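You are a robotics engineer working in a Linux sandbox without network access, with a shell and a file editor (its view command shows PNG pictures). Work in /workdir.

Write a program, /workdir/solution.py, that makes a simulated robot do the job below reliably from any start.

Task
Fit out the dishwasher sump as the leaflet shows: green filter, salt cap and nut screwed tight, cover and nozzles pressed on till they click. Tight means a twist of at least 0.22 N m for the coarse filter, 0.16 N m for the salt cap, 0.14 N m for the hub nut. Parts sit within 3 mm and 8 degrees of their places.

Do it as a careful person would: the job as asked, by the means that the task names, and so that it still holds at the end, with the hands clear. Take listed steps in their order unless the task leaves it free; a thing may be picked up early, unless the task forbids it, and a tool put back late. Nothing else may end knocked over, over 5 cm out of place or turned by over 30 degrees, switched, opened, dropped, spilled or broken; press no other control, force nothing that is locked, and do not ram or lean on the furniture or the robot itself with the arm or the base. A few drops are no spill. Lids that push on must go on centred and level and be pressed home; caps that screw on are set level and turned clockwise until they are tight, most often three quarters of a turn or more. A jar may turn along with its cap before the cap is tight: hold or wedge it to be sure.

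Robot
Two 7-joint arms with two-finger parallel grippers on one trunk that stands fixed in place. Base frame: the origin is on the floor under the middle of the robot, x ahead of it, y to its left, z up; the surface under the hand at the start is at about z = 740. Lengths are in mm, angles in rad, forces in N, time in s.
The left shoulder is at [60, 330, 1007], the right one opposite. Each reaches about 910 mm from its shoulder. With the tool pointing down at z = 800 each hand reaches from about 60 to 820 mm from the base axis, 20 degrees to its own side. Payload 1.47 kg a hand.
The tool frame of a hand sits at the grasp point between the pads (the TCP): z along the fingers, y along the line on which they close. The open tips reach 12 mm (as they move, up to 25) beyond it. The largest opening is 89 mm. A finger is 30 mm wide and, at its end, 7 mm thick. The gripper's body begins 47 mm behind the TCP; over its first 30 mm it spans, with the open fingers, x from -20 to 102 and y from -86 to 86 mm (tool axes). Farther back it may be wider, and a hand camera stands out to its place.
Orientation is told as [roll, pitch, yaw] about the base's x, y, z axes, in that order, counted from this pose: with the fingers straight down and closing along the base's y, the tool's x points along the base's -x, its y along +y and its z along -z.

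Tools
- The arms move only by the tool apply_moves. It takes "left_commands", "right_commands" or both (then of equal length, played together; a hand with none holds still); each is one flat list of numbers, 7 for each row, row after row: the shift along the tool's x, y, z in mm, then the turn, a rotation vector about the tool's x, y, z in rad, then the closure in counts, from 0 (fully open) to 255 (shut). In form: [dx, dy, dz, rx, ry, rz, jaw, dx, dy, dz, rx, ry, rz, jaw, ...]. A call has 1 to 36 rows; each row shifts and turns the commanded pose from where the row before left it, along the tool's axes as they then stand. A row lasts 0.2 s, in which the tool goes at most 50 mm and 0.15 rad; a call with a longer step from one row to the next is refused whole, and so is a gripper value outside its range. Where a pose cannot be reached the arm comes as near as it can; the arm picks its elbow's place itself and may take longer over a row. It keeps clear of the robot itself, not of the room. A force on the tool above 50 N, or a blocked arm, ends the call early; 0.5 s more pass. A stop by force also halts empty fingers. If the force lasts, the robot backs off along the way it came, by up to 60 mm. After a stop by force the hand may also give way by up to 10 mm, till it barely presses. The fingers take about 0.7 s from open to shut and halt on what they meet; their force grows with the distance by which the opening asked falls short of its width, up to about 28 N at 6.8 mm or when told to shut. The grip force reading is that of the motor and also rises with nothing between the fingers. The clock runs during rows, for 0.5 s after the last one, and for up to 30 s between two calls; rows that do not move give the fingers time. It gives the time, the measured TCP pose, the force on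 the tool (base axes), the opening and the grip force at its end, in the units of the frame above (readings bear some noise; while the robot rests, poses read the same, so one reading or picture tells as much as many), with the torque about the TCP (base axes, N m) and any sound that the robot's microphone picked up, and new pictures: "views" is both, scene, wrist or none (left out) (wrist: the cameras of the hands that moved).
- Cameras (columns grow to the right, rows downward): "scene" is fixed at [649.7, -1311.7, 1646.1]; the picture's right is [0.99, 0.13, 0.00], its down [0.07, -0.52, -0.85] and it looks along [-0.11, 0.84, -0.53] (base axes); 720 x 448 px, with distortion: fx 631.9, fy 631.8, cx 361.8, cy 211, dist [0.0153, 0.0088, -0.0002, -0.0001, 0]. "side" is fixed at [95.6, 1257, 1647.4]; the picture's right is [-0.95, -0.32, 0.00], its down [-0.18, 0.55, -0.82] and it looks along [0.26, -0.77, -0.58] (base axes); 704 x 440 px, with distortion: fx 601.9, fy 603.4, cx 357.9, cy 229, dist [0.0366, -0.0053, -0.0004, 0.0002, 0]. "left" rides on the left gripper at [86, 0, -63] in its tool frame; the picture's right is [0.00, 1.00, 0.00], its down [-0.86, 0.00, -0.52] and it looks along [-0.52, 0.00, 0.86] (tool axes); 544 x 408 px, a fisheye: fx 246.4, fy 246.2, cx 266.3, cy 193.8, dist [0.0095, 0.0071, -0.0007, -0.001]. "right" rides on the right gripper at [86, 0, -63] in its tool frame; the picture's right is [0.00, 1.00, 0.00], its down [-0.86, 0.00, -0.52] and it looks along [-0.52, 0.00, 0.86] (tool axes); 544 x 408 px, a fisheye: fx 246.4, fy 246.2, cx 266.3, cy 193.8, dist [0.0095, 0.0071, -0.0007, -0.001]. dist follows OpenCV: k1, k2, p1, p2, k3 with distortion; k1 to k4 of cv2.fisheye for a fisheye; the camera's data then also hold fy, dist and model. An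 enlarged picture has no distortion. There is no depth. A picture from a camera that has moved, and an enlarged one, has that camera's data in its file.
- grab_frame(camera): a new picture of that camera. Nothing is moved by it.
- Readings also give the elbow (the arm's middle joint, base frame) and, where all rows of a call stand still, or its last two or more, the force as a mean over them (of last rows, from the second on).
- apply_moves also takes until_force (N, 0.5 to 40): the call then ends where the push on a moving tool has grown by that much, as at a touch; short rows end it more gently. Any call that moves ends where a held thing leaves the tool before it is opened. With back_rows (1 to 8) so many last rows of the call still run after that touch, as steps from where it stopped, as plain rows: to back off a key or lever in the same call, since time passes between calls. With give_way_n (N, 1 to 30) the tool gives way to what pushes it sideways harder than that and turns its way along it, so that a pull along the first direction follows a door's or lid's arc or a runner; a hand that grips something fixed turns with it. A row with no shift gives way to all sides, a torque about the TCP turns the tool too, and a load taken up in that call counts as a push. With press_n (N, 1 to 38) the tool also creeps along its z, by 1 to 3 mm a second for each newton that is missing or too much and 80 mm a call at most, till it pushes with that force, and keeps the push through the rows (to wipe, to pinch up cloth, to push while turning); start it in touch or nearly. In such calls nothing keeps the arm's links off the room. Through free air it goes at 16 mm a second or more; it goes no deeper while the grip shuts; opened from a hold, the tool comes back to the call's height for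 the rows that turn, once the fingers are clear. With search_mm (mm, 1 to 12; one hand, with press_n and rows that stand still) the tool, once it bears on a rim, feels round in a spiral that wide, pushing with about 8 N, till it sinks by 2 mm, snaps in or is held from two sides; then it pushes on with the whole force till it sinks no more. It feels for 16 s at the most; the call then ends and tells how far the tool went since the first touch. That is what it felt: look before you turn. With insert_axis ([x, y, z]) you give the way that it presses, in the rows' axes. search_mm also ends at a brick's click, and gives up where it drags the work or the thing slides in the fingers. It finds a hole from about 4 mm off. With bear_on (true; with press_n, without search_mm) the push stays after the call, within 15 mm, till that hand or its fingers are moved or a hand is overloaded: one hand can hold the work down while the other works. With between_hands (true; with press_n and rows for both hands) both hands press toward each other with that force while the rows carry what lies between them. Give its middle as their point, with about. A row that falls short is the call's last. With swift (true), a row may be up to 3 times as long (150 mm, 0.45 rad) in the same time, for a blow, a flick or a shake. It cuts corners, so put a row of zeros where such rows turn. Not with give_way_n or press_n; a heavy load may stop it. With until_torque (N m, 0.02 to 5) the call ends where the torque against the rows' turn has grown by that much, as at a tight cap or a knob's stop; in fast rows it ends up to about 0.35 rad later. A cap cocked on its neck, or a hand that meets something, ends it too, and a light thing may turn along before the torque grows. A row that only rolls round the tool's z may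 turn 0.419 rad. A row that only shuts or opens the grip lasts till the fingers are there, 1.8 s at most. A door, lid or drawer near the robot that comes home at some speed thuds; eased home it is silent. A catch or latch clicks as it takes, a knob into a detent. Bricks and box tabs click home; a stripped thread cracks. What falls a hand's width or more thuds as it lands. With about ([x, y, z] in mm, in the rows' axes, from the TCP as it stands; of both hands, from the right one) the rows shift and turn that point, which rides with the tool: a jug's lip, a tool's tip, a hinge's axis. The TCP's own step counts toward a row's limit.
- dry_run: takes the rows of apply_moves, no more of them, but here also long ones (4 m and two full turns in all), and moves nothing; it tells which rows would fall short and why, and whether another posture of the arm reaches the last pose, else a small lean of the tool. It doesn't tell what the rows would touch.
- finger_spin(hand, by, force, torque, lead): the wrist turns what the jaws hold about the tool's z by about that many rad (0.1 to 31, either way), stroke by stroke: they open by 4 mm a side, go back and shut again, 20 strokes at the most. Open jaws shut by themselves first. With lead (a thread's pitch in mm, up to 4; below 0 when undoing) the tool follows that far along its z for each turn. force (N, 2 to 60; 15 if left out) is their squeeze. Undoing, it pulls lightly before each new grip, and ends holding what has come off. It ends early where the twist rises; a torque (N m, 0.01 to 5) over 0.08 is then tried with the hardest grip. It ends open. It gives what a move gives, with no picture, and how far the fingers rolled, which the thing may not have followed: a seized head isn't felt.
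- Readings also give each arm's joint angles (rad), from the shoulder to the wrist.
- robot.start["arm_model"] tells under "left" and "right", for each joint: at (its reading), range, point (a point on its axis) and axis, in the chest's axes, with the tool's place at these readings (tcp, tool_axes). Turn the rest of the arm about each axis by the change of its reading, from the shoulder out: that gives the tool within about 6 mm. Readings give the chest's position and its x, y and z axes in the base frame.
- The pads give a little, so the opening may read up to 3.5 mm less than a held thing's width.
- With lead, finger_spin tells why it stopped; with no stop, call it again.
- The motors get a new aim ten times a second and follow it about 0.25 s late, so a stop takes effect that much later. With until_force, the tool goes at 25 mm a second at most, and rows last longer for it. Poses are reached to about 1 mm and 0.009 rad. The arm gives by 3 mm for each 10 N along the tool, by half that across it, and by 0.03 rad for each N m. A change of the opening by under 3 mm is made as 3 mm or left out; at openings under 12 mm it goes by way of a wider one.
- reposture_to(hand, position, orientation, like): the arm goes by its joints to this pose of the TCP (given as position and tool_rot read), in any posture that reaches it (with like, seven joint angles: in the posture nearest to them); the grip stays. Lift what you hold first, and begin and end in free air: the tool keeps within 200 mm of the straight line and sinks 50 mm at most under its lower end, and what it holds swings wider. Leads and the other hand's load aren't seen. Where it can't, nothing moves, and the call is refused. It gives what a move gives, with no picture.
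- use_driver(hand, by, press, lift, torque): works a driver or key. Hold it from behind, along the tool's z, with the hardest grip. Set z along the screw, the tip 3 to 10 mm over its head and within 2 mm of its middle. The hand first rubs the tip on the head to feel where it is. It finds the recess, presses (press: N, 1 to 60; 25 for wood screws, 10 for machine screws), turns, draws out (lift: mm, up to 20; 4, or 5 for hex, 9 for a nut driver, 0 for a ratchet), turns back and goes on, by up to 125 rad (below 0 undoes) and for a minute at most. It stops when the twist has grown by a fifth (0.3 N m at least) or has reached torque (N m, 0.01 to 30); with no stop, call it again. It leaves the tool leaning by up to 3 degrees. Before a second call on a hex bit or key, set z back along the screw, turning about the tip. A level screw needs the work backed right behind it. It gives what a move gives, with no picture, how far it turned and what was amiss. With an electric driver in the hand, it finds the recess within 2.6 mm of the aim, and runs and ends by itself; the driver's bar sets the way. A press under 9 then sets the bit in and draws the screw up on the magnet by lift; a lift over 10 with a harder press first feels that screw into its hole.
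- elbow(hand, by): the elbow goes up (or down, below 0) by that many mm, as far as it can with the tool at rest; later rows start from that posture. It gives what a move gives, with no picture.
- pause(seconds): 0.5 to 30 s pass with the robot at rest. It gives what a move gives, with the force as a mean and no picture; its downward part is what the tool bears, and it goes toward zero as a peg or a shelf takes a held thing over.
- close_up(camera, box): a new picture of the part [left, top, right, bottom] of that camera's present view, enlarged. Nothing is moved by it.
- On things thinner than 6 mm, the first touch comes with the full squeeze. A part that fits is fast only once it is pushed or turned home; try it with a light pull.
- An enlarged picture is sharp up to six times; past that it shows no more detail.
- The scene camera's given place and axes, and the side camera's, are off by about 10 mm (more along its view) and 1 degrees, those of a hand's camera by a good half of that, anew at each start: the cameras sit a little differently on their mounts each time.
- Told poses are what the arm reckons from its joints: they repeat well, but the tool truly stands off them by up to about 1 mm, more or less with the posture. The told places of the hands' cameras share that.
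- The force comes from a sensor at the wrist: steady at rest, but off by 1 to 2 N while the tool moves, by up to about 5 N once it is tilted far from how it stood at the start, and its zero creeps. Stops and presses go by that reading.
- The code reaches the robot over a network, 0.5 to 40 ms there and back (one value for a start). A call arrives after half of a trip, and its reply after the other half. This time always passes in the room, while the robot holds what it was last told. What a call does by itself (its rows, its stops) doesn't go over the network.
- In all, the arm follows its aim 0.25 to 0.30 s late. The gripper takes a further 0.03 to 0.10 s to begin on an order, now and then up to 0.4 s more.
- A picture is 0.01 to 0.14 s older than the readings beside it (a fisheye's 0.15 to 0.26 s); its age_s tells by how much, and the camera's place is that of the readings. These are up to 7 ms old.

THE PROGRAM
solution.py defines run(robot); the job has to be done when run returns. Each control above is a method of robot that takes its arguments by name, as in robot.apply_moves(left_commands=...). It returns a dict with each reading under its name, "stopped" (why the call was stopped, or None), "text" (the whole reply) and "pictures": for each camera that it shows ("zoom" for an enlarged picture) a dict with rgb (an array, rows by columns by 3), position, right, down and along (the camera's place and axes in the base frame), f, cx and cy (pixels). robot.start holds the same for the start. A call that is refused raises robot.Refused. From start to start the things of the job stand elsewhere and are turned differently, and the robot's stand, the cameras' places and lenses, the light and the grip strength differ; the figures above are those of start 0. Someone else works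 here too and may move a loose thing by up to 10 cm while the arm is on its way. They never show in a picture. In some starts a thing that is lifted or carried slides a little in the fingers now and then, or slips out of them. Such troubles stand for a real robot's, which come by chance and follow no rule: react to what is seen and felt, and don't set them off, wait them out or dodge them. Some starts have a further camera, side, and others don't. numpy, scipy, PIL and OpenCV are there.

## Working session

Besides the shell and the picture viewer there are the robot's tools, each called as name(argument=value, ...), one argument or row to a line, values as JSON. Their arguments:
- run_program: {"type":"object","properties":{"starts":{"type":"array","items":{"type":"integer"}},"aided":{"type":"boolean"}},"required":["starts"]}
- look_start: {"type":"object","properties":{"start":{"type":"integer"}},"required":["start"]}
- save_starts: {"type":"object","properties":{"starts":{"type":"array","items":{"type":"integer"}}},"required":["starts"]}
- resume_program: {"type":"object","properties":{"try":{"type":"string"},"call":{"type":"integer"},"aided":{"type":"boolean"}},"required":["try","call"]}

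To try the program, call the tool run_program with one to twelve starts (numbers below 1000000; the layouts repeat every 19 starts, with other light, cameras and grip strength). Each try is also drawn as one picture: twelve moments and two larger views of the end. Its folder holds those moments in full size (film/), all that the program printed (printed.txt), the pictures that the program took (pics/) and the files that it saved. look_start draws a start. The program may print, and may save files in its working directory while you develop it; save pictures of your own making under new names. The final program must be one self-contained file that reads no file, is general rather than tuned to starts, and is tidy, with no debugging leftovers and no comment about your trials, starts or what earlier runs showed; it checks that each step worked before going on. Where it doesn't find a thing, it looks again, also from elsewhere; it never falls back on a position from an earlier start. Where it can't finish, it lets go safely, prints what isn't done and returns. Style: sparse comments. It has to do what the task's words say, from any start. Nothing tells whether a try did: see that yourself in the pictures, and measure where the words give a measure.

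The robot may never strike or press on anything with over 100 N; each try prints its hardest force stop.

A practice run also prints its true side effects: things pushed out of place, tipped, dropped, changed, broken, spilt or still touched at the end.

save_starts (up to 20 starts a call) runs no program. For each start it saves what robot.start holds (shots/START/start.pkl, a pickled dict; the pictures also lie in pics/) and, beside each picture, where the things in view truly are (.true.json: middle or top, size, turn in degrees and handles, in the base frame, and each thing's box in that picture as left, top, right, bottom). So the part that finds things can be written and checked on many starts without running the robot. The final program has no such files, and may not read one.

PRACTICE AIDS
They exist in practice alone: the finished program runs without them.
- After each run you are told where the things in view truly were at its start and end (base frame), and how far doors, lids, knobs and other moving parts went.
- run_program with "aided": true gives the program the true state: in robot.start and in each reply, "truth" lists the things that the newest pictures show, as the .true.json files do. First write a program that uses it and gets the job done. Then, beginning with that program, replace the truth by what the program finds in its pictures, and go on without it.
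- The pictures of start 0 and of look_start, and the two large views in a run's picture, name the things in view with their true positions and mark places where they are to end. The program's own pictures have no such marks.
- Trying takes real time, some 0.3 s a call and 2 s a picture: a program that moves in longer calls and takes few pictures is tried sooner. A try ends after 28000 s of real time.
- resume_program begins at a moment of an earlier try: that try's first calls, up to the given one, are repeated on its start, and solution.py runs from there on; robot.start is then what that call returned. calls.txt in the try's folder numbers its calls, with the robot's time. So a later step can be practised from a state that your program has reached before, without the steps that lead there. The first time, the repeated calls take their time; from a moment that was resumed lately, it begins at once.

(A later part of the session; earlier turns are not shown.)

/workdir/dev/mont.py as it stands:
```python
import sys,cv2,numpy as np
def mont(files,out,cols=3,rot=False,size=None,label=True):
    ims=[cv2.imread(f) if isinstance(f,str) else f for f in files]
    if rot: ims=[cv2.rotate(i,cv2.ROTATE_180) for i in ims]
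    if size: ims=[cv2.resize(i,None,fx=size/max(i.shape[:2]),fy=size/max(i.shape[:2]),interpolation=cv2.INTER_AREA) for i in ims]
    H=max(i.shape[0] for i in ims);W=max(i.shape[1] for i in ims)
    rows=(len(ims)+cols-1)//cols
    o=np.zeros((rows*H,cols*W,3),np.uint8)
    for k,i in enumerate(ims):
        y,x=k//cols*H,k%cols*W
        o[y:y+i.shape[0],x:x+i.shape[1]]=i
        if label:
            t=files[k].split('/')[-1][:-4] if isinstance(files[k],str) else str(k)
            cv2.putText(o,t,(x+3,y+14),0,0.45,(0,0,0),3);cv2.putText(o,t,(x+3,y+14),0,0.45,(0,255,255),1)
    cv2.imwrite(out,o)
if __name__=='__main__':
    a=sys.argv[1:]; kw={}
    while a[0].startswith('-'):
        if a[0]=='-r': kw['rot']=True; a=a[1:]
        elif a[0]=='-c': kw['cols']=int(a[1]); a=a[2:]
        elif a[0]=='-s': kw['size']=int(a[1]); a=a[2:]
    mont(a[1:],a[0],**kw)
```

View /tmp/m.png

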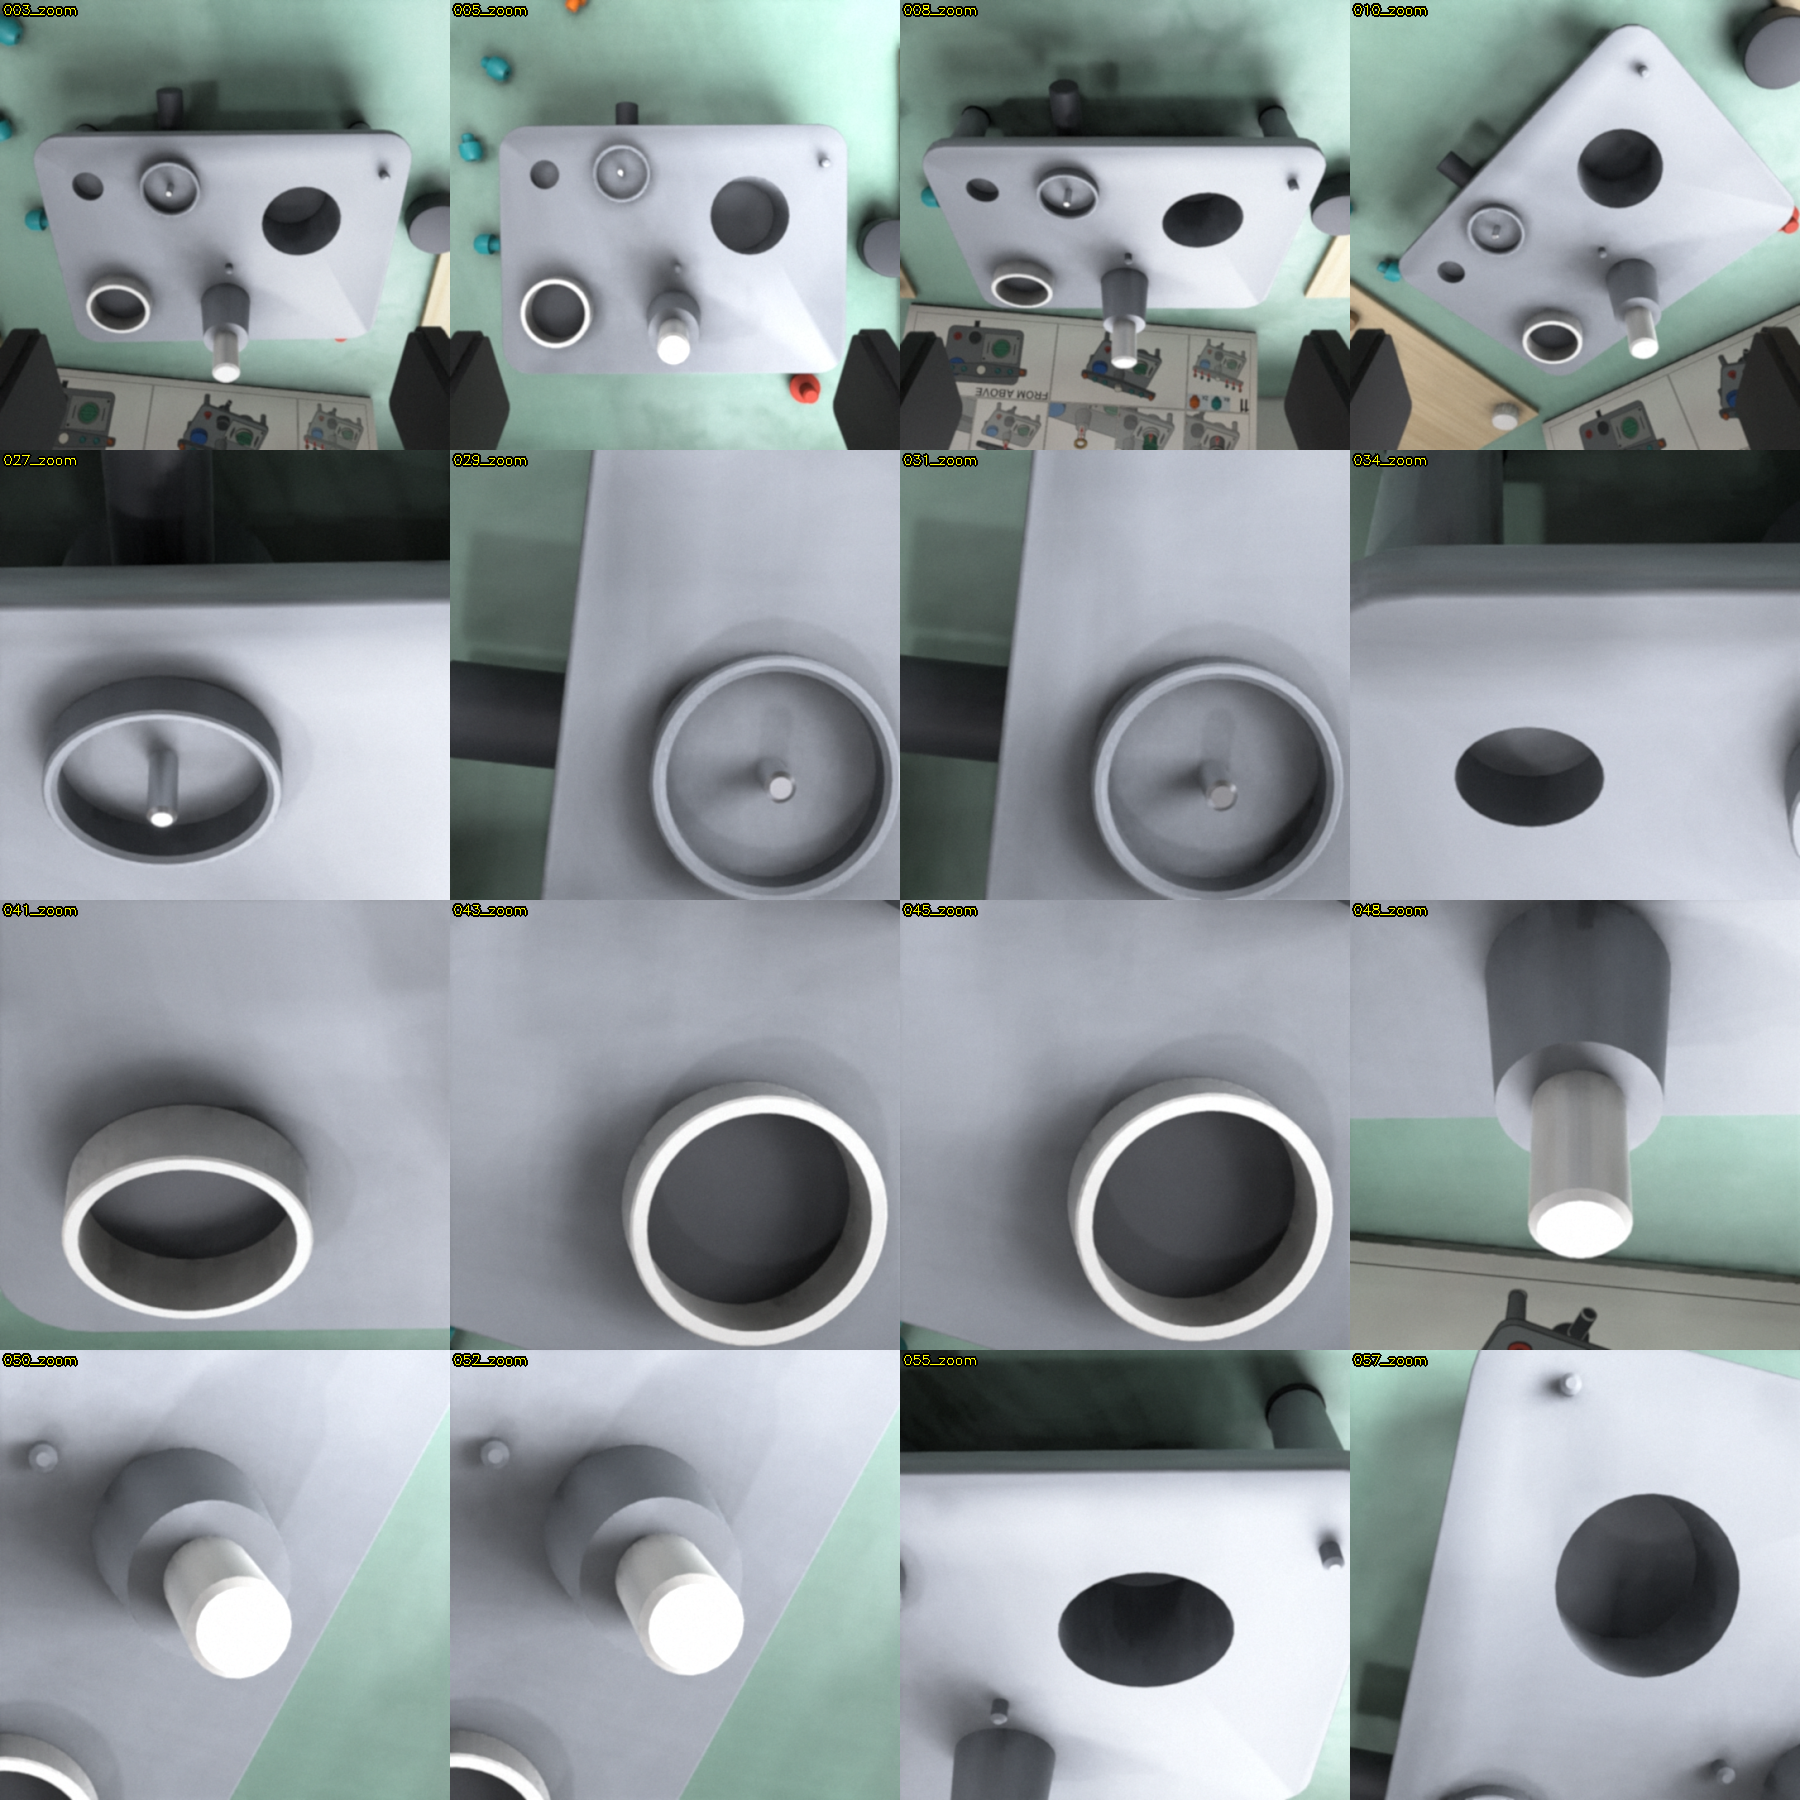

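```bash
cd /workdir; cat > /tmp/k.py <<'E'
import pickle,numpy as np,sys
sys.path.insert(0,'dev')
from lib0 import *
np.set_printoptions(precision=3,suppress=True,linewidth=160)
st=pickle.load(open('shots/0/start.pkl','rb'))
L=pickle.load(open('runs/004_start0/log.pkl','rb'))
m=st['arm_model']['left']
def fk(q):
    R=np.eye(3);t=np.zeros(3)
    for i in range(7):
        a=np.array(m['axis'][i]);a/=np.linalg.norm(a);p=np.array(m['point'][i])
        Ri=Rot.from_rotvec(a*(q[i]-m['at'][i])).as_matrix()
        t=t+R@(p-Ri@p);R=R@Ri
    return R@np.array(m['tcp'])+t+np.array(st['chest position']),R@np.array(m['tool_axes']).T
seen=None
for e in L:
    p,R=fk(e['q'])
    z=e['pic']; Rc=np.array([z['right'],z['down'],z['along']]).T
    print(p-e['p'],Rot.from_matrix(R.T@e['R']).as_rotvec(), e['R'].T@(z['position']-e['p']), (e['R'].T@Rc)[:,2], (e['R'].T@Rc)[:,0])
for h in ('left','right'):
    m=st['arm_model'][h]
    R=np.eye(3);t=np.zeros(3)
    for i in range(7):
        a=np.array(m['axis'][i]);a/=np.linalg.norm(a);p=np.array(m['point'][i])
        print(h,i,R@p+t,R@a)
        Ri=Rot.from_rotvec(a*(0-m['at'][i])).as_matrix()
        t=t+R@(p-Ri@p);R=R@Ri
    print(fk(np.zeros(7)))
E
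python3 /tmp/k.py
```

```text
[-0.03   0.067  0.1  ] [-0.     0.     0.001] [ 85.928   0.275 -63.428] [-0.518 -0.     0.855] [-0.001  1.    -0.   ]
[-0.232  0.123  0.501] [ 0.001 -0.    -0.001] [ 85.475   0.821 -63.815] [-0.518  0.001  0.856] [ 0.     1.    -0.001]
[-0.082  0.065 -0.287] [ 0.001 -0.001  0.   ] [ 85.074   0.973 -63.478] [-0.517  0.002  0.856] [ 0.001  1.    -0.002]
[ 0.133 -0.424  0.321] [ 0.     0.001 -0.001] [ 85.919   0.778 -63.731] [-0.515  0.002  0.857] [ 0.001  1.    -0.002]
[-0.247  0.202 -0.387] [ 0.001 -0.001 -0.001] [ 86.838   1.008 -63.194] [-0.517  0.001  0.856] [ 0.     1.    -0.001]
[-0.247 -0.098 -0.187] [-0.     0.    -0.003] [ 86.748   1.122 -63.133] [-0.517  0.     0.856] [-0.001  1.    -0.001]
[-0.247 -0.098 -0.187] [-0.     0.    -0.003] [ 86.748   1.122 -63.133] [-0.517  0.     0.856] [-0.001  1.    -0.   ]
[-0.247 -0.098 -0.187] [-0.     0.    -0.003] [ 86.748   1.122 -63.133] [-0.517  0.     0.856] [-0.001  1.    -0.   ]
[-0.247 -0.098 -0.187] [-0.     0.    -0.003] [ 86.748   1.122 -63.133] [-0.517  0.     0.856] [-0.001  1.    -0.   ]
[-0.247 -0.098 -0.187] [-0.     0.    -0.003] [ 86.748   1.122 -63.133] [-0.517  0.     0.856] [-0.001  1.    -0.   ]
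[ 0.291  0.082 -0.149] [0.001 0.001 0.002] [ 85.233   0.477 -63.367] [-0.518  0.001  0.856] [ 0.     1.    -0.001]
[-0.073  0.416  0.185] [-0.001  0.    -0.   ] [ 87.088   0.74  -63.245] [-0.516  0.001  0.857] [ 0.001  1.    -0.   ]
[-0.188 -0.385 -0.379] [-0.001  0.    -0.001] [ 87.177   1.195 -63.074] [-0.517  0.     0.856] [0.002 1.    0.001]
[ 0.235 -0.302 -0.008] [-0.001  0.001 -0.001] [ 85.202   0.86  -63.148] [-0.517  0.     0.856] [-0.001  1.    -0.001]
[ 0.241  0.529 -0.38 ] [-0.    -0.001 -0.001] [ 86.887   0.932 -63.079] [-0.517  0.     0.856] [ 0.  1. -0.]
[-0.288 -0.363  0.177] [-0.001  0.    -0.002] [ 86.951   0.949 -63.741] [-0.515  0.     0.857] [0. 1. 0.]
[-0.304 -0.712  0.2  ] [-0.     0.001 -0.003] [ 84.979   0.81  -63.378] [-0.515  0.     0.857] [-0.     1.    -0.001]
[ 0.814  0.414 -0.124] [ 0.001 -0.001  0.002] [ 86.467   0.711 -63.381] [-0.516  0.001  0.857] [ 0.001  1.    -0.001]
[ 0.255 -0.307 -0.078] [-0.  0.  0.] [ 86.725   1.174 -63.117] [-0.516  0.     0.856] [0.001 1.    0.   ]
[-0.389 -0.002 -0.62 ] [ 0.    -0.001 -0.   ] [ 85.325   0.697 -63.165] [-0.517  0.001  0.856] [ 0.001  1.    -0.001]
[-0.18  -0.141  0.153] [ 0.001  0.001 -0.001] [ 86.491   1.074 -63.03 ] [-0.517  0.002  0.856] [ 0.001  1.    -0.001]
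[-0.035 -0.067 -0.563] [ 0.    -0.001 -0.001] [ 86.475   1.057 -63.179] [-0.516  0.001  0.856] [-0.     1.    -0.001]
[ 0.201 -0.221 -0.08 ] [-0.002 -0.    -0.001] [ 85.253   0.706 -63.368] [-0.517 -0.     0.856] [-0.001  1.    -0.   ]
[0.225 0.078 0.386] [0.001 0.001 0.002] [ 86.384   0.85  -62.943] [-0.516  0.001  0.856] [0.002 1.    0.   ]
[0.668 0.092 0.561] [0.003 0.001 0.001] [ 86.881   1.155 -63.299] [-0.516  0.001  0.856] [ 0.001  1.    -0.001]
left 0 [ 60. 330.   0.] [ 0.  0. -1.]
left 1 [ 60. 330.   0.] [-0.  1.  0.]
left 2 [ 59.978 330.052 292.983] [ 0.  0. -1.]
left 3 [112.449 329.979 293.033] [-0.  1. -0.]
left 4 [ 34.893 330.045 635.573] [ 0. -0. -1.]
left 5 [ 34.893 330.045 635.573] [ 0.  1. -0.]
left 6 [-41.083 330.078 732.609] [ 0. -0. -1.]
(array([ -41.074,  330.228, 1889.409]), array([[-1., -0., -0.],
       [ 0., -1.,  0.],
       [-0.,  0.,  1.]]))
right 0 [  60. -330.    0.] [0. 0. 1.]
right 1 [  60. -330.    0.] [0. 1. 0.]
right 2 [  59.958 -330.031  293.05 ] [-0.  0.  1.]
right 3 [ 112.474 -330.042  293.019] [0. 1. 0.]
right 4 [  34.94  -329.963  635.495] [-0. -0.  1.]
right 5 [  34.94  -329.963  635.495] [ 0.  1. -0.]
right 6 [ -41.107 -330.04   732.49 ] [-0. -0.  1.]
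(array([ -41.156, -329.962, 1889.29 ]), array([[-1., -0., -0.],
       [ 0., -1., -0.],
       [-0., -0.,  1.]]))
```

```bash
cd /workdir; cat > dev/lib1.py <<'E'
import numpy as np, cv2, time, pickle
from scipy.spatial.transform import Rotation as Rot
np.set_printoptions(precision=3,suppress=True,linewidth=200)
R0=np.diag([-1.,1.,-1.])
def rpy2R(r): return Rot.from_euler('xyz',r).as_matrix()@R0
def R2rpy(R): return Rot.from_matrix(R@R0.T).as_euler('xyz')
def expm(v): return cv2.Rodrigues(np.asarray(v,float))[0]
def logm(R): return Rot.from_matrix(R).as_rotvec()
def Rz(a): return expm([0,0,a])
def Ry(a): return expm([0,a,0])
def Rx(a): return expm([a,0,0])
CAM_P=np.array([86.,0,-63]); CAM_A=np.array([-0.5165,0,0.8563])
class Kin:
    def __init__(s,m,chest):
        s.at=np.array(m['at']); s.lo,s.hi=np.array(m['range']).T
        s.ax=np.array(m['axis']); s.ax/=np.linalg.norm(s.ax,axis=1)[:,None]
        s.pt=np.array(m['point'])+chest; s.tcp=np.array(m['tcp'])+chest; s.R=Rot.from_matrix(np.array(m['tool_axes']).T).as_matrix()
        s.sg=np.sign(s.ax[0][2])
    def fk(s,q):
        R=np.eye(3);t=np.zeros(3);P=np.zeros((7,3));A=np.zeros((7,3))
        for i in range(7):
            P[i]=R@s.pt[i]+t;A[i]=R@s.ax[i]
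            Ri=expm(s.ax[i]*(q[i]-s.at[i]))
            t=t+R@(s.pt[i]-Ri@s.pt[i]);R=R@Ri
        return R@s.tcp+t,R@s.R,P,A
    def ik(s,p,R,q):
        q=np.array(q,float)
        for it in range(40):
            p0,Rq,P,A=s.fk(q)
            e=np.r_[(p-p0)/300,cv2.Rodrigues(R@Rq.T)[0].ravel()]
            if np.abs(e).max()<2e-4: break
            J=np.c_[np.cross(A,p0-P)/300,A].T
            J[:,2]*=0.05
            d=J.T@np.linalg.solve(J@J.T+1e-4*np.eye(6),e); d[2]*=0.05
            q+=d*min(1,0.5/np.abs(d).max())
        else: return None
        q=(q+np.pi)%(2*np.pi)-np.pi
        return q
    def best(s,p,R):
        w=p-R[:,2]*200-s.pt[0]; az=np.arctan2(w[1],w[0])
        out=[]
        for j5 in (0.,1.2,-1.2):
            q=np.array([s.sg*az,0.2,0,1.6,j5,1.3,0])
            Rq=s.fk(q)[1]; M=Rq.T@R
            q[6]=s.sg*np.arctan2(M[1,0]-M[0,1],M[0,0]+M[1,1])
            q=s.ik(p,R,q)
            if q is not None:
                m=np.minimum(q-s.lo,s.hi-q).min()
                if m>0.1: return q
        return None
class Bot:
    def __init__(s,robot):
        s.r=robot; s.jaw={'left':0,'right':0}
        s.state=dict(robot.start)
        s.k={h:Kin(robot.start['arm_model'][h],np.array(robot.start['chest position'])) for h in s.jaw} if 'arm_model' in robot.start else None
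    def upd(s,r):
        s.state.update(r); return r
    def pose(s,h):
        return np.array(s.state[h+'_position']),rpy2R(s.state[h+'_tool_rot'])
    def rows(s,p,R,p1,R1,jaw,step=45,ang=0.14,n=None):
        rv=logm(R.T@R1)
        n=n or max(1,int(np.ceil(max(np.linalg.norm(p1-p)/step,np.linalg.norm(rv)/ang))))
        return [list((R@expm(rv*i/n)).T@(p1-p)/n)+list(rv/n)+[jaw] for i in range(n)]
    def raw(s,h,rows,views='none',**kw):
        return s.upd(s.r.apply_moves(**{h+'_commands':[float(x) for q in rows for x in q]},views=views,**kw))
    def move(s,h,p1,R1=None,jaw=None,views='none',step=45,**kw):
        p,R=s.pose(h)
        if R1 is None: R1=R
        if jaw is not None: s.jaw[h]=jaw
        rows=s.rows(p,R,np.array(p1,float),R1,s.jaw[h],step)
        while rows:
            part,rows=rows[:36],rows[36:]
            r=s.raw(h,part,views if not rows else 'none',**kw)
            if r['stopped']: break
        return r
    def grip(s,h,jaw):
        s.jaw[h]=jaw
        return s.raw(h,[[0]*6+[jaw]])
    def goto(s,h,p,R):
        q=s.k[h].best(np.array(p,float),R)
        if q is None: print('no ik',h,np.round(p)); return None
        t=s.state['time']
        try: r=s.upd(s.r.reposture_to(hand=h,position=[float(x) for x in p],orientation=[float(x) for x in R2rpy(R)],like=[float(x) for x in q]))
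        except s.r.Refused as e:
            print('refused',h,np.round(p),e); return None
        p1,R1=s.pose(h)
        VERB and print(h,'goto',np.round(p),'err',np.round(p1-p,1),logm(R.T@R1),r['stopped'],np.round(q,2),np.round(s.state[h+'_joint angles']-q,2),'t',round(r['time']-t,1))
        return r
VERB=True
def fish(pic,P):
    d=np.asarray(P,float)-pic['position']
    x,y,z=d@pic['right'],d@pic['down'],d@pic['along']
    r=np.hypot(x,y)+1e-9; t=np.arctan2(r,z); k=pic['dist']
    td=t*(1+k[0]*t**2+k[1]*t**4+k[2]*t**6+k[3]*t**8)
    return np.array([pic['cx']+pic['f']*td*x/r,pic['cy']+pic['fy']*td*y/r])
def look(b,h,P,dist,yaw=0,tilt=0,size=60,off=0.,tag='',zmin=870):
    R=Rz(yaw)@Ry(-tilt)@R0
    a=R@Ry(off)@CAM_A
    p=np.array(P,float)-a*dist-R@CAM_P
    if p[2]<zmin: print('low',p); return None
    if b.goto(h,p,R) is None: return None
    return zoom(b,h,P,size,tag)
def zoom(b,h,P,size,tag='',cam=None):
    p1,R1=b.pose(h)
    pic=dict(b.r.start['pictures'][h]); pic['position']=p1+R1@CAM_P; pic['along']=R1@CAM_A; pic['right']=R1[:,1]; pic['down']=np.cross(pic['along'],pic['right'])
    c=fish(pic,P); w=246*np.arctan(size/np.linalg.norm(P-pic['position']))
    box=[max(0,c[0]-w),max(0,c[1]-w),min(543,c[0]+w),min(407,c[1]+w)]
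    r=b.r.close_up(camera=h,box=[int(x) for x in box])
    z=r['pictures']['zoom']
    LOG.append(dict(h=h,pic=z,p=p1,R=R1,q=b.state[h+'_joint angles'],P=np.array(P),tag=tag,w=b.state[h+'_gripper_width'],state={k:v for k,v in b.state.items() if k not in('pictures','arm_model','text')}))
    return z
LOG=[]
def dump():
    pickle.dump(LOG,open('log.pkl','wb'))
E
cat dev/lib1.py > solution.py; cat >> solution.py <<'E'
def run(robot):
    b=Bot(robot)
    S=np.array([515.,110,800])
    b.goto('right',[300,-400,1050],R0@Rz(0.5))
    h='left'
    for yaw,tilt,d in [(0,0,300),(0,-0.5,300),(0,0.3,300),(0.8,0,300),(1.57,-0.3,300),(1.57,0.2,300),(2.4,-0.3,300),(3.14,-0.3,280),(4.2,-0.2,280),(3.14,-0.5,280),(-1.57,0,300)]:
        look(b,h,S,d,yaw,tilt,140,tag='sump')
    for P,size in [((455,85,805),35),((460,25,800),30),((550,35,810),40),((575,110,855),40),((480,160,800),65)]:
        for yaw,tilt in [(0,0.3),(1.57,-0.45),(3.6,0.0)]:
            look(b,h,P,210,yaw,tilt,size,tag='sump')
    b.goto(h,[420,300,900],R0)
    print('small moves')
    for d in [(1,0,0),(0.3,0,0),(0.3,0,0),(-0.3,0,0),(-0.3,0,0),(0,0,0),(0,0,0),(0,0.5,0),(0,0.5,0),(0,-0.5,0),(0,0,0.5),(0,0,-0.5),(20,0,0),(0,0,0),(-20,0,0),(0,0,0),(0,20,0),(0,-20,0),(0,0,20),(0,0,-20),(0,0,0)]:
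        r=b.raw(h,[list(d)+[0,0,0,0]])
        print(d,r['left_position'],r['left_tool_rot'],r['left_ft_force'],r['time'])
    b.goto(h,[350,220,800],R0)
    for j in (0,40,80,120,160,200,230,255):
        r=b.grip(h,j); w=r['left_gripper_width']; gf=r['left_grip_force']
        zoom(b,h,b.pose(h)[0]+[0,0,-5],62,'fingers')
        r=b.move(h,[350,220,745],step=2,until_force=3)
        print(j,w,gf,r['left_position'],r['left_ft_force'],r['stopped'])
        b.move(h,[350,220,800])
    print(r['text'])
    dump()
E
```

```text
(no output)
```

run_program(
  starts=[0],
)

```text
start 0: the program ran to its end; ended at 146 s after 107 calls; force stops 0; side effects: none; picture: runs/005_start0/film.png
truly, at the start (base frame, mm): dishwasher sump middle [515.0, 110.0, 805.0], turned -90.0 degrees; pump impeller middle [676.0, 383.0, 758.0], turned 147.0 degrees; check valve middle [649.0, 221.0, 754.0], turned 51.0 degrees; sieve plate middle [626.0, 493.0, 764.0], turned -82.0 degrees; fine filter middle [508.0, 548.0, 778.0], turned -13.0 degrees; bearing ring middle [524.0, -235.0, 757.0], turned -94.0 degrees; spare spray arm middle [539.0, -348.0, 756.0], turned 16.0 degrees; pump cover middle [529.0, 288.0, 757.0], turned 19.0 degrees; coarse filter middle [499.0, 429.0, 778.0], turned -89.0 degrees; salt cap middle [351.0, 430.0, 756.0], turned 144.0 degrees; hub nut middle [650.0, -142.0, 756.0], turned -112.0 degrees; orange nozzle middle [352.0, -96.0, 749.0], turned 29.0 degrees; teal nozzle middle [444.0, -60.0, 749.0], turned 103.0 degrees; teal nozzle middle [526.0, -45.0, 749.0], turned -3.0 degrees; teal nozzle middle [498.0, -159.0, 757.0], turned -150.0 degrees; teal nozzle middle [378.0, -37.0, 749.0], turned 153.0 degrees
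truly, at the end (base frame, mm): dishwasher sump middle [515.0, 110.0, 805.0], turned -90.0 degrees; pump impeller middle [676.0, 383.0, 758.0], turned 147.0 degrees; check valve middle [649.0, 221.0, 754.0], turned 51.0 degrees; sieve plate middle [626.0, 493.0, 764.0], turned -82.0 degrees; fine filter middle [508.0, 548.0, 778.0], turned -13.0 degrees; bearing ring middle [524.0, -235.0, 757.0], turned -94.0 degrees; spare spray arm middle [539.0, -348.0, 756.0], turned 16.0 degrees; pump cover middle [529.0, 288.0, 757.0], turned 19.0 degrees; coarse filter middle [499.0, 429.0, 778.0], turned -89.0 degrees; salt cap middle [351.0, 430.0, 756.0], turned 144.0 degrees; hub nut middle [650.0, -142.0, 756.0], turned -112.0 degrees; orange nozzle middle [352.0, -96.0, 749.0], turned 29.0 degrees; teal nozzle middle [444.0, -60.0, 749.0], turned 103.0 degrees; teal nozzle middle [526.0, -45.0, 749.0], turned -3.0 degrees; teal nozzle middle [498.0, -159.0, 757.0], turned -150.0 degrees; teal nozzle middle [378.0, -37.0, 749.0], turned 153.0 degrees
commanded pose now lies on the row's line, as far along as the tool got
40 74.8 0.2 [349.8, 220.0, 757.1] [0.0, 0.4, 0.6] stopped in row 23 (left hand): the force on the tool changed by as much as was asked; the commanded pose now lies on the row's line, as far along as the tool got
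80 60.9 0.1 [350.0, 219.8, 760.4] [-0.4, 0.5, 1.3] stopped in row 22 (left hand): the force on the tool changed by as much as was asked; the commanded pose now lies on the row's line, as far along as the tool got
120 46.8 0.0 [350.1, 220.0, 763.1] [-0.2, 0.2, 0.5] stopped in row 21 (left hand): the force on the tool changed by as much as was asked; the commanded pose now lies on the row's line, as far along as the tool got
160 32.8 0.0 [350.2, 220.1, 764.6] [-0.1, 0.1, -0.1] stopped in row 20 (left hand): the force on the tool changed by as much as was asked; the commanded pose now lies on the row's line, as far along as the tool got
200 18.9 0.1 [350.0, 220.2, 765.0] [-0.1, -0.1, 0.1] stopped in row 20 (left hand): the force on the tool changed by as much as was asked; the commanded pose now lies on the row's line, as far along as the tool got
230 8.0 0.0 [350.4, 219.9, 764.6] [-0.2, -0.1, 0.1] stopped in row 20 (left hand): the force on the tool changed by as much as was asked; the commanded pose now lies on the row's line, as far along as the tool got
255 0.0 22.8 [349.6, 219.6, 764.0] [0.0, 0.3, 0.3] stopped in row 20 (left hand): the force on the tool changed by as much as was asked; the commanded pose now lies on the row's line, as far along as the tool got
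time: 145.2
left_position: [349.6, 219.6, 764.0]
left_tool_rot: [-0.004, 0.0, 0.004]
left_ft_force: [0.0, 0.3, 0.3]
left_torque: [-0.04, 0.01, 0.0]
left_gripper_width: 0.0
left_grip_force: 22.4
left_joint angles: [0.45, -0.051, -0.089, 2.822, -0.005, 0.368, -2.772]
left_elbow: [96.1, 318.0, 1302.0]
right_position: [300.2, -400.0, 1050.5]
right_tool_rot: [-0.002, 0.002, -0.501]
right_ft_force: [0.1, -0.1, -0.2]
right_torque: [0.0, 0.03, -0.01]
right_gripper_width: 88.7
right_grip_force: 0.3
right_joint angles: [-0.267, -0.799, -0.01, 2.456, -0.009, 1.487, -2.915]
right_elbow: [-107.1, -285.0, 1249.0]
left joints allow a turn about the tool's z of: [0.175, -5.76]
chest position: [-0.0, 0.1, 1007.0]
chest axes: [[1.0, 0.0, 0.0], [0.0, 1.0, 0.0], [0.0, 0.0, 1.0]]
stopped in row 20 (left hand): the force on the tool changed by as much as was asked; the commanded pose now lies on the row's line, as far along as the tool got
```

```bash
cd /workdir; cat runs/005_start0/printed.txt | head -52 | cut -c1-220
```

```text
right goto [ 300 -400 1050] err [-0.6 -0.1  0. ] [-0.002 -0.     0.001] None [-0.28 -0.8   0.    2.46  0.    1.49 -2.93] [ 0.01 -0.   -0.01  0.   -0.    0.    0.01] t 1.8
left goto [446. 110. 994.] err [ 0.6 -0.4 -0.8] [-0.007  0.002  0.002] None [ 0.52 -0.1   0.    2.07 -0.    1.17 -2.62] [ 0.01  0.01 -0.01 -0.01 -0.01  0.01  0.  ] t 1.8
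left goto [ 547.  110. 1003.] err [-0.   0.1  0.2] [-0.002 -0.003 -0.004] None [ 0.34  0.71  0.    0.92  0.18  1.98 -2.77] [-0.02 -0.    0.04  0.01 -0.02 -0.01  0.02] t 2.1
left goto [392. 110. 965.] err [-0.2 -0.3  0. ] [ 0.    -0.005  0.   ] None [ 0.67 -0.4   0.    2.52 -0.26  0.8  -2.32] [-0. -0.  0.  0. -0. -0.  0.] t 2.5
left goto [467.  61. 994.] err [ 0.4 -0.   0.1] [-0.002  0.    -0.003] None [ 0.59  0.04  0.    1.91 -0.    1.19 -1.76] [ 0.  0. -0. -0.  0.  0.  0.] t 1.7
left goto [ 515.  101. 1006.] err [-0.4  0.2  0.5] [-0.001 -0.003 -0.003] None [ 0.35  0.03  0.    1.94  0.32  1.09 -1.36] [ 0.11 -0.   -0.11 -0.    0.    0.    0.  ] t 1.2
left goto [515.   4. 976.] err [ 0.7  0.4 -0.4] [-0.002  0.003  0.001] None [ 0.69  0.41 -0.    1.46 -0.16  1.4  -0.85] [ 0.01 -0.   -0.02  0.    0.01 -0.   -0.01] t 1.4
left goto [ 521.  104. 1006.] err [0.2 0.5 0.3] [-0.003 -0.003 -0.   ] None [ 0.42 -0.08  0.    2.11  0.13  0.83 -0.39] [ 0.13  0.   -0.13 -0.   -0.01  0.01  0.01] t 1.7
left goto [519. 110. 986.] err [-0.2 -0.1  0.3] [0.002 0.    0.002] None [ 0.5  -0.06 -0.    2.14 -0.2   0.81  0.61] [ 0.03  0.   -0.02 -0.   -0.01  0.    0.  ] t 1.9
left goto [526. 129. 985.] err [0.2 0.1 0.2] [-0.    -0.003  0.001] None [ 0.49  0.11 -0.    1.87 -0.22  1.17  1.64] [ 0.02  0.   -0.02 -0.    0.   -0.   -0.01] t 1.9
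left goto [482. 110. 983.] err [0.1 0.3 0.6] [ 0.002 -0.001  0.006] None [ 0.55 -0.25  0.    2.41 -0.47  0.59  0.89] [-0.   -0.    0.   -0.    0.    0.   -0.01] t 1.7
left goto [515. 179. 994.] err [0.6 0.6 0.4] [ 0.     0.    -0.003] None [ 0.32  0.02  0.    1.94 -0.    1.18  1.89] [ 0.05  0.   -0.05 -0.    0.    0.    0.  ] t 1.9
left goto [399.  85. 910.] err [-0.1 -0.1 -0.1] [-0.002  0.002  0.002] None [ 0.69 -0.24  0.    2.54 -0.33  0.63 -2.21] [ 0.03  0.   -0.03 -0.   -0.01  0.01  0.01] t 5.4
left goto [455. 116. 920.] err [-0.   0.4 -0.2] [ 0.003 -0.003 -0.001] None [ 0.34 -0.09  0.    2.36  0.6   0.82 -1.64] [ 0.07 -0.   -0.07  0.   -0.01 -0.01  0.01] t 1.8
left goto [475.  95. 922.] err [-0.1 -0.2 -0. ] [-0.002 -0.004 -0.002] None [ 0.52  0.07  0.    2.09 -0.    0.98  0.97] [-0.06 -0.    0.06  0.   -0.   -0.    0.  ] t 3.7
left goto [404.  25. 905.] err [-0.   0.2 -0.1] [-0.     0.002  0.002] None [ 0.79 -0.08 -0.    2.39 -0.36  0.65 -2.08] [-0.01  0.    0.01 -0.    0.    0.   -0.  ] t 4.2
left goto [460.  56. 915.] err [-0.4  0.9  0.1] [ 0.002  0.002 -0.001] None [ 0.47  0.    0.    2.28  0.61  0.75 -1.53] [ 0.14 -0.   -0.14  0.    0.   -0.   -0.  ] t 1.9
left goto [480.  35. 917.] err [ 0.1 -0.3  0.1] [-0.     0.002  0.003] None [ 0.61  0.19  0.    1.95 -0.    1.    1.07] [ 0.06  0.   -0.06 -0.    0.01 -0.   -0.01] t 3.7
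left goto [494.  35. 915.] err [-0.1  0.1 -0.1] [ 0.001 -0.002  0.002] None [ 0.65  0.09 -0.    2.17 -0.29  0.66 -2.28] [-0.07 -0.    0.07  0.   -0.01 -0.    0.  ] t 4.5
left goto [550.  66. 925.] err [-0.  -0.2  0. ] [ 0.004 -0.    -0.004] None [ 0.36  0.23  0.    1.95  0.56  0.87 -1.56] [ 0.01 -0.   -0.01  0.    0.   -0.01  0.  ] t 1.8
left goto [570.  45. 927.] err [ 0.7 -0.4  0.1] [-0.002  0.    -0.004] None [ 0.51  0.42  0.    1.61 -0.    1.12  0.97] [ 0.04  0.   -0.05 -0.    0.02 -0.   -0.01] t 3.6
left goto [519. 110. 960.] err [-0.1  0.2 -0.1] [-0.002 -0.002  0.003] None [ 0.49 -0.03 -0.    2.19 -0.21  0.73 -2.51] [-0.14 -0.    0.14  0.    0.   -0.   -0.  ] t 4.7
left goto [575. 141. 970.] err [-0.   0.2  0.4] [0.002 0.    0.001] None [ 0.19  0.19  0.    1.86  0.51  1.06 -1.63] [-0.01 -0.    0.01  0.   -0.   -0.   -0.  ] t 1.8
left goto [595. 120. 972.] err [ 0.2 -0.1 -0.5] [ 0.     0.    -0.002] None [ 0.37  0.35  0.    1.57 -0.    1.22  0.83] [ 0.01  0.   -0.01  0.    0.01 -0.   -0.  ] t 3.5
left goto [424. 160. 905.] err [0.3 0.2 0.2] [ 0.001 -0.002  0.002] None [ 0.48 -0.3   0.    2.63 -0.26  0.56 -2.46] [ 0.03 -0.   -0.03  0.   -0.01  0.    0.01] t 4.5
left goto [480. 191. 915.] err [-0.1  0.1 -0.3] [ 0.001 -0.001 -0.003] None [ 0.14 -0.06  0.    2.32  0.58  0.91 -1.8 ] [ 0.07 -0.   -0.07  0.   -0.01 -0.    0.01] t 1.7
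left goto [500. 170. 917.] err [-0.4  0.3 -0.4] [-0.002 -0.004 -0.002] None [ 0.35  0.05  0.    2.13 -0.    0.96  0.81] [-0.05 -0.    0.05  0.    0.   -0.    0.  ] t 3.8
no ik left [420 300 900]
small moves
(1, 0, 0) [500.9, 170.0, 916.4] [0.002, -0.004, -2.681] [0.0, -0.1, -0.1] 73.0
(0.3, 0, 0) [500.8, 170.0, 916.4] [0.002, -0.004, -2.681] [0.0, -0.1, 0.0] 73.7
(0.3, 0, 0) [501.8, 170.2, 916.6] [0.002, -0.004, -2.681] [-0.1, 0.0, -0.3] 74.5
(-0.3, 0, 0) [501.7, 170.1, 916.6] [0.002, -0.004, -2.681] [-0.2, -0.1, -0.1] 75.2
(-0.3, 0, 0) [500.8, 170.1, 916.6] [0.002, -0.004, -2.681] [-0.1, 0.0, -0.4] 76.0
(0, 0, 0) [500.9, 170.1, 916.6] [0.002, -0.004, -2.681] [-0.2, 0.0, -0.4] 76.7
(0, 0, 0) [500.9, 170.1, 916.6] [0.002, -0.004, -2.681] [0.0, 0.0, -0.4] 77.5
(0, 0.5, 0) [500.9, 170.1, 916.6] [0.002, -0.004, -2.681] [-0.2, 0.0, -0.4] 78.2
(0, 0.5, 0) [501.7, 169.6, 916.6] [0.002, -0.004, -2.681] [-0.1, 0.0, -0.4] 79.0
(0, -0.5, 0) [501.4, 169.9, 916.8] [0.002, -0.004, -2.681] [-0.1, 0.1, -0.1] 79.8
(0, 0, 0.5) [501.5, 169.9, 916.8] [0.002, -0.004, -2.681] [0.0, 0.1, 0.0] 80.5
(0, 0, -0.5) [501.5, 169.9, 916.8] [0.002, -0.004, -2.681] [-0.1, 0.2, 0.0] 81.3
(20, 0, 0) [519.6, 178.8, 916.8] [0.002, -0.004, -2.681] [-0.4, 0.1, -0.1] 82.0
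(0, 0, 0) [519.3, 179.2, 916.7] [0.002, -0.004, -2.681] [-0.4, 0.1, 0.0] 82.8
(-20, 0, 0) [500.8, 170.0, 917.0] [0.002, -0.002, -2.681] [-0.1, 0.3, 0.0] 83.7
(0, 0, 0) [501.0, 170.0, 916.8] [0.002, -0.004, -2.681] [-0.1, 0.3, 0.0] 84.5
(0, 20, 0) [510.2, 152.0, 916.6] [0.002, -0.004, -2.681] [-0.3, 0.3, 0.1] 85.2
(0, -20, 0) [501.2, 170.0, 916.4] [0.004, -0.004, -2.681] [-0.1, 0.1, 0.0] 86.0
(0, 0, 20) [500.9, 169.9, 896.5] [0.002, -0.004, -2.681] [-0.1, 0.2, -0.3] 86.7
(0, 0, -20) [500.9, 170.4, 916.8] [0.002, -0.004, -2.681] [-0.1, 0.2, -0.1] 87.5
(0, 0, 0) [501.2, 170.3, 916.9] [0.002, -0.004, -2.681] [0.1, 0.0, -0.1] 88.2
left goto [350 220 800] err [0.4 0.3 0.1] [-0.002 -0.002 -0.002] None [ 0.36 -0.19  0.    2.81 -0.    0.52 -2.78] [ 0.07 -0.   -0.08  0.   -0.03  0.    0.03] t 4.8
0 88.7 0.1 [350.2, 220.0, 752.0] [-0.2, 0.4, 1.1] stopped in row 26 (left hand): the force on the tool changed by as much as was asked; the commanded pose now lies on the row's line, as far along as the tool got
```

```bash
cd /workdir
cat dev/lib1.py > solution.py; cat >> solution.py <<'E'
def run(robot):
    global VERB
    VERB=False
    b=Bot(robot)
    b.goto('right',[300,-400,1050],R0@Rz(0.5))
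    h='left'
    for tag,P,size,yaws in [('valve',(649,221,754),26,(-0.6,-1.5)),('impeller',(676,383,758),26,(-0.3,-1.5)),('plate',(626,493,764),80,(0.9,-1.5)),('fine',(508,548,778),52,(0.3,-1.5)),
                       ('cover',(529,288,757),38,(-0.3,-1.0)),('coarse',(499,429,778),50,(0.5,-1.0)),('salt',(351,430,756),42,(3.14,-1.57))]:
        for yaw,tilt,d in [(yaws[0],0.55,230),(yaws[1],0.4,220),(1.0,-0.5,200),(1.57,0,200),(3.14,-0.1,200)]:
            look(b,h,P,d,yaw,tilt,size,tag=tag,zmin=835)
    b.goto('left',[300,400,1050],R0@Rz(-0.5))
    h='right'
    S=np.array([515.,110,800])
    for yaw,tilt,d in [(0,0,300),(0,-0.5,300),(0,0.3,300),(-0.8,0,300),(-1.57,-0.3,300),(-1.57,0.2,300),(-2.4,-0.3,300),(-3.14,-0.3,280),(1.57,0,300),(1.57,0.4,350)]:
        look(b,h,S,d,yaw,tilt,140,tag='sump')
    for tag,P,size,yaws in [('ring',(524,-235,755),26,(0.7,-1.5)),('nut',(650,-142,756),24,(0.3,1.5)),('nozzle',(378,-37,749),20,(1.1,-0.3)),('nozzle2',(498,-159,757),20,(1.0,1.6)),('collars',(385,-190,752),70,(1.5,3.14)),
                            ('arm',(539,-348,756),150,(-1.3,1.8)),('armmid',(539,-348,756),45,(-1.3,1.8)),('armend',(435,-378,756),55,(-1.3,1.8))]:
        for yaw,tilt,d in [(yaws[0],0.55,230),(yaws[1],0.4,220),(-1.0,-0.5,200),(-1.57,0,200),(-3.14,-0.1,200)]:
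            look(b,h,P,d+(100 if tag=='arm' else 0),yaw,tilt,size,tag=tag,zmin=835)
    dump()
E
```

```text
(no output)
```

run_program(
  starts=[0],
)

```text
start 0: the program ran to its end; ended at 222 s after 162 calls; force stops 0; side effects: none; picture: runs/006_start0/film.png
truly, at the start (base frame, mm): dishwasher sump middle [515.0, 110.0, 805.0], turned -90.0 degrees; pump impeller middle [676.0, 383.0, 758.0], turned 147.0 degrees; check valve middle [649.0, 221.0, 754.0], turned 51.0 degrees; sieve plate middle [626.0, 493.0, 764.0], turned -82.0 degrees; fine filter middle [508.0, 548.0, 778.0], turned -13.0 degrees; bearing ring middle [524.0, -235.0, 757.0], turned -94.0 degrees; spare spray arm middle [539.0, -348.0, 756.0], turned 16.0 degrees; pump cover middle [529.0, 288.0, 757.0], turned 19.0 degrees; coarse filter middle [499.0, 429.0, 778.0], turned -89.0 degrees; salt cap middle [351.0, 430.0, 756.0], turned 144.0 degrees; hub nut middle [650.0, -142.0, 756.0], turned -112.0 degrees; orange nozzle middle [352.0, -96.0, 749.0], turned 29.0 degrees; teal nozzle middle [444.0, -60.0, 749.0], turned 103.0 degrees; teal nozzle middle [526.0, -45.0, 749.0], turned -3.0 degrees; teal nozzle middle [498.0, -159.0, 757.0], turned -150.0 degrees; teal nozzle middle [378.0, -37.0, 749.0], turned 153.0 degrees
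truly, at the end (base frame, mm): dishwasher sump middle [515.0, 110.0, 805.0], turned -90.0 degrees; pump impeller middle [676.0, 383.0, 758.0], turned 147.0 degrees; check valve middle [649.0, 221.0, 754.0], turned 51.0 degrees; sieve plate middle [626.0, 493.0, 764.0], turned -82.0 degrees; fine filter middle [508.0, 548.0, 778.0], turned -13.0 degrees; bearing ring middle [524.0, -235.0, 757.0], turned -94.0 degrees; spare spray arm middle [539.0, -348.0, 756.0], turned 16.0 degrees; pump cover middle [529.0, 288.0, 757.0], turned 19.0 degrees; coarse filter middle [499.0, 429.0, 778.0], turned -89.0 degrees; salt cap middle [351.0, 430.0, 756.0], turned 144.0 degrees; hub nut middle [650.0, -142.0, 756.0], turned -112.0 degrees; orange nozzle middle [352.0, -96.0, 749.0], turned 29.0 degrees; teal nozzle middle [444.0, -60.0, 749.0], turned 103.0 degrees; teal nozzle middle [526.0, -45.0, 749.0], turned -3.0 degrees; teal nozzle middle [498.0, -159.0, 757.0], turned -150.0 degrees; teal nozzle middle [378.0, -37.0, 749.0], turned 153.0 degrees
no ik left [696. 414. 861.]
no ik left [646. 524. 867.]
no ik right [ 547.  110. 1003.]
no ik right [515. 216. 976.]
no ik right [ 556. -171.  853.]
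```

```bash
cd /workdir; python3 - <<'E'
import pickle,sys
sys.path.insert(0,'dev')
from mont import mont
L=pickle.load(open('runs/006_start0/log.pkl','rb'))
print([(i,e['tag']) for i,e in enumerate(L)])
def m(tags,out):
    ims=[]
    for t in tags:
        x=[e['pic']['rgb'][::-1,::-1,::-1].copy() for e in L if e['tag']==t][:4]
        ims+=x+[x[0]*0]*(4-len(x))
    mont(ims,out,4,size=420,label=False)
m(['valve','impeller','plate','fine'],'/tmp/a.png')
m(['cover','coarse','salt','ring'],'/tmp/b.png')
m(['nut','nozzle','collars','armend'],'/tmp/c.png')
E
```

```text
[(0, 'valve'), (1, 'valve'), (2, 'valve'), (3, 'valve'), (4, 'valve'), (5, 'impeller'), (6, 'impeller'), (7, 'impeller'), (8, 'impeller'), (9, 'plate'), (10, 'plate'), (11, 'plate'), (12, 'plate'), (13, 'fine'), (14, 'fine'), (15, 'fine'), (16, 'fine'), (17, 'fine'), (18, 'cover'), (19, 'cover'), (20, 'cover'), (21, 'cover'), (22, 'cover'), (23, 'coarse'), (24, 'coarse'), (25, 'coarse'), (26, 'coarse'), (27, 'coarse'), (28, 'salt'), (29, 'salt'), (30, 'salt'), (31, 'salt'), (32, 'salt'), (33, 'sump'), (34, 'sump'), (35, 'sump'), (36, 'sump'), (37, 'sump'), (38, 'sump'), (39, 'sump'), (40, 'sump'), (41, 'ring'), (42, 'ring'), (43, 'ring'), (44, 'ring'), (45, 'ring'), (46, 'nut'), (47, 'nut'), (48, 'nut'), (49, 'nut'), (50, 'nozzle'), (51, 'nozzle'), (52, 'nozzle'), (53, 'nozzle'), (54, 'nozzle'), (55, 'nozzle2'), (56, 'nozzle2'), (57, 'nozzle2'), (58, 'nozzle2'), (59, 'nozzle2'), (60, 'collars'), (61, 'collars'), (62, 'collars'), (63, 'collars'), (64, 'collars'), (65, 'arm'), (66, 'arm'), (67, 'arm'), (68, 'arm'), (69, 'arm'), (70, 'armmid'), (71, 'armmid'), (72, 'armmid'), (73, 'armmid'), (74, 'armmid'), (75, 'armend'), (76, 'armend'), (77, 'armend'), (78, 'armend'), (79, 'armend')]
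```

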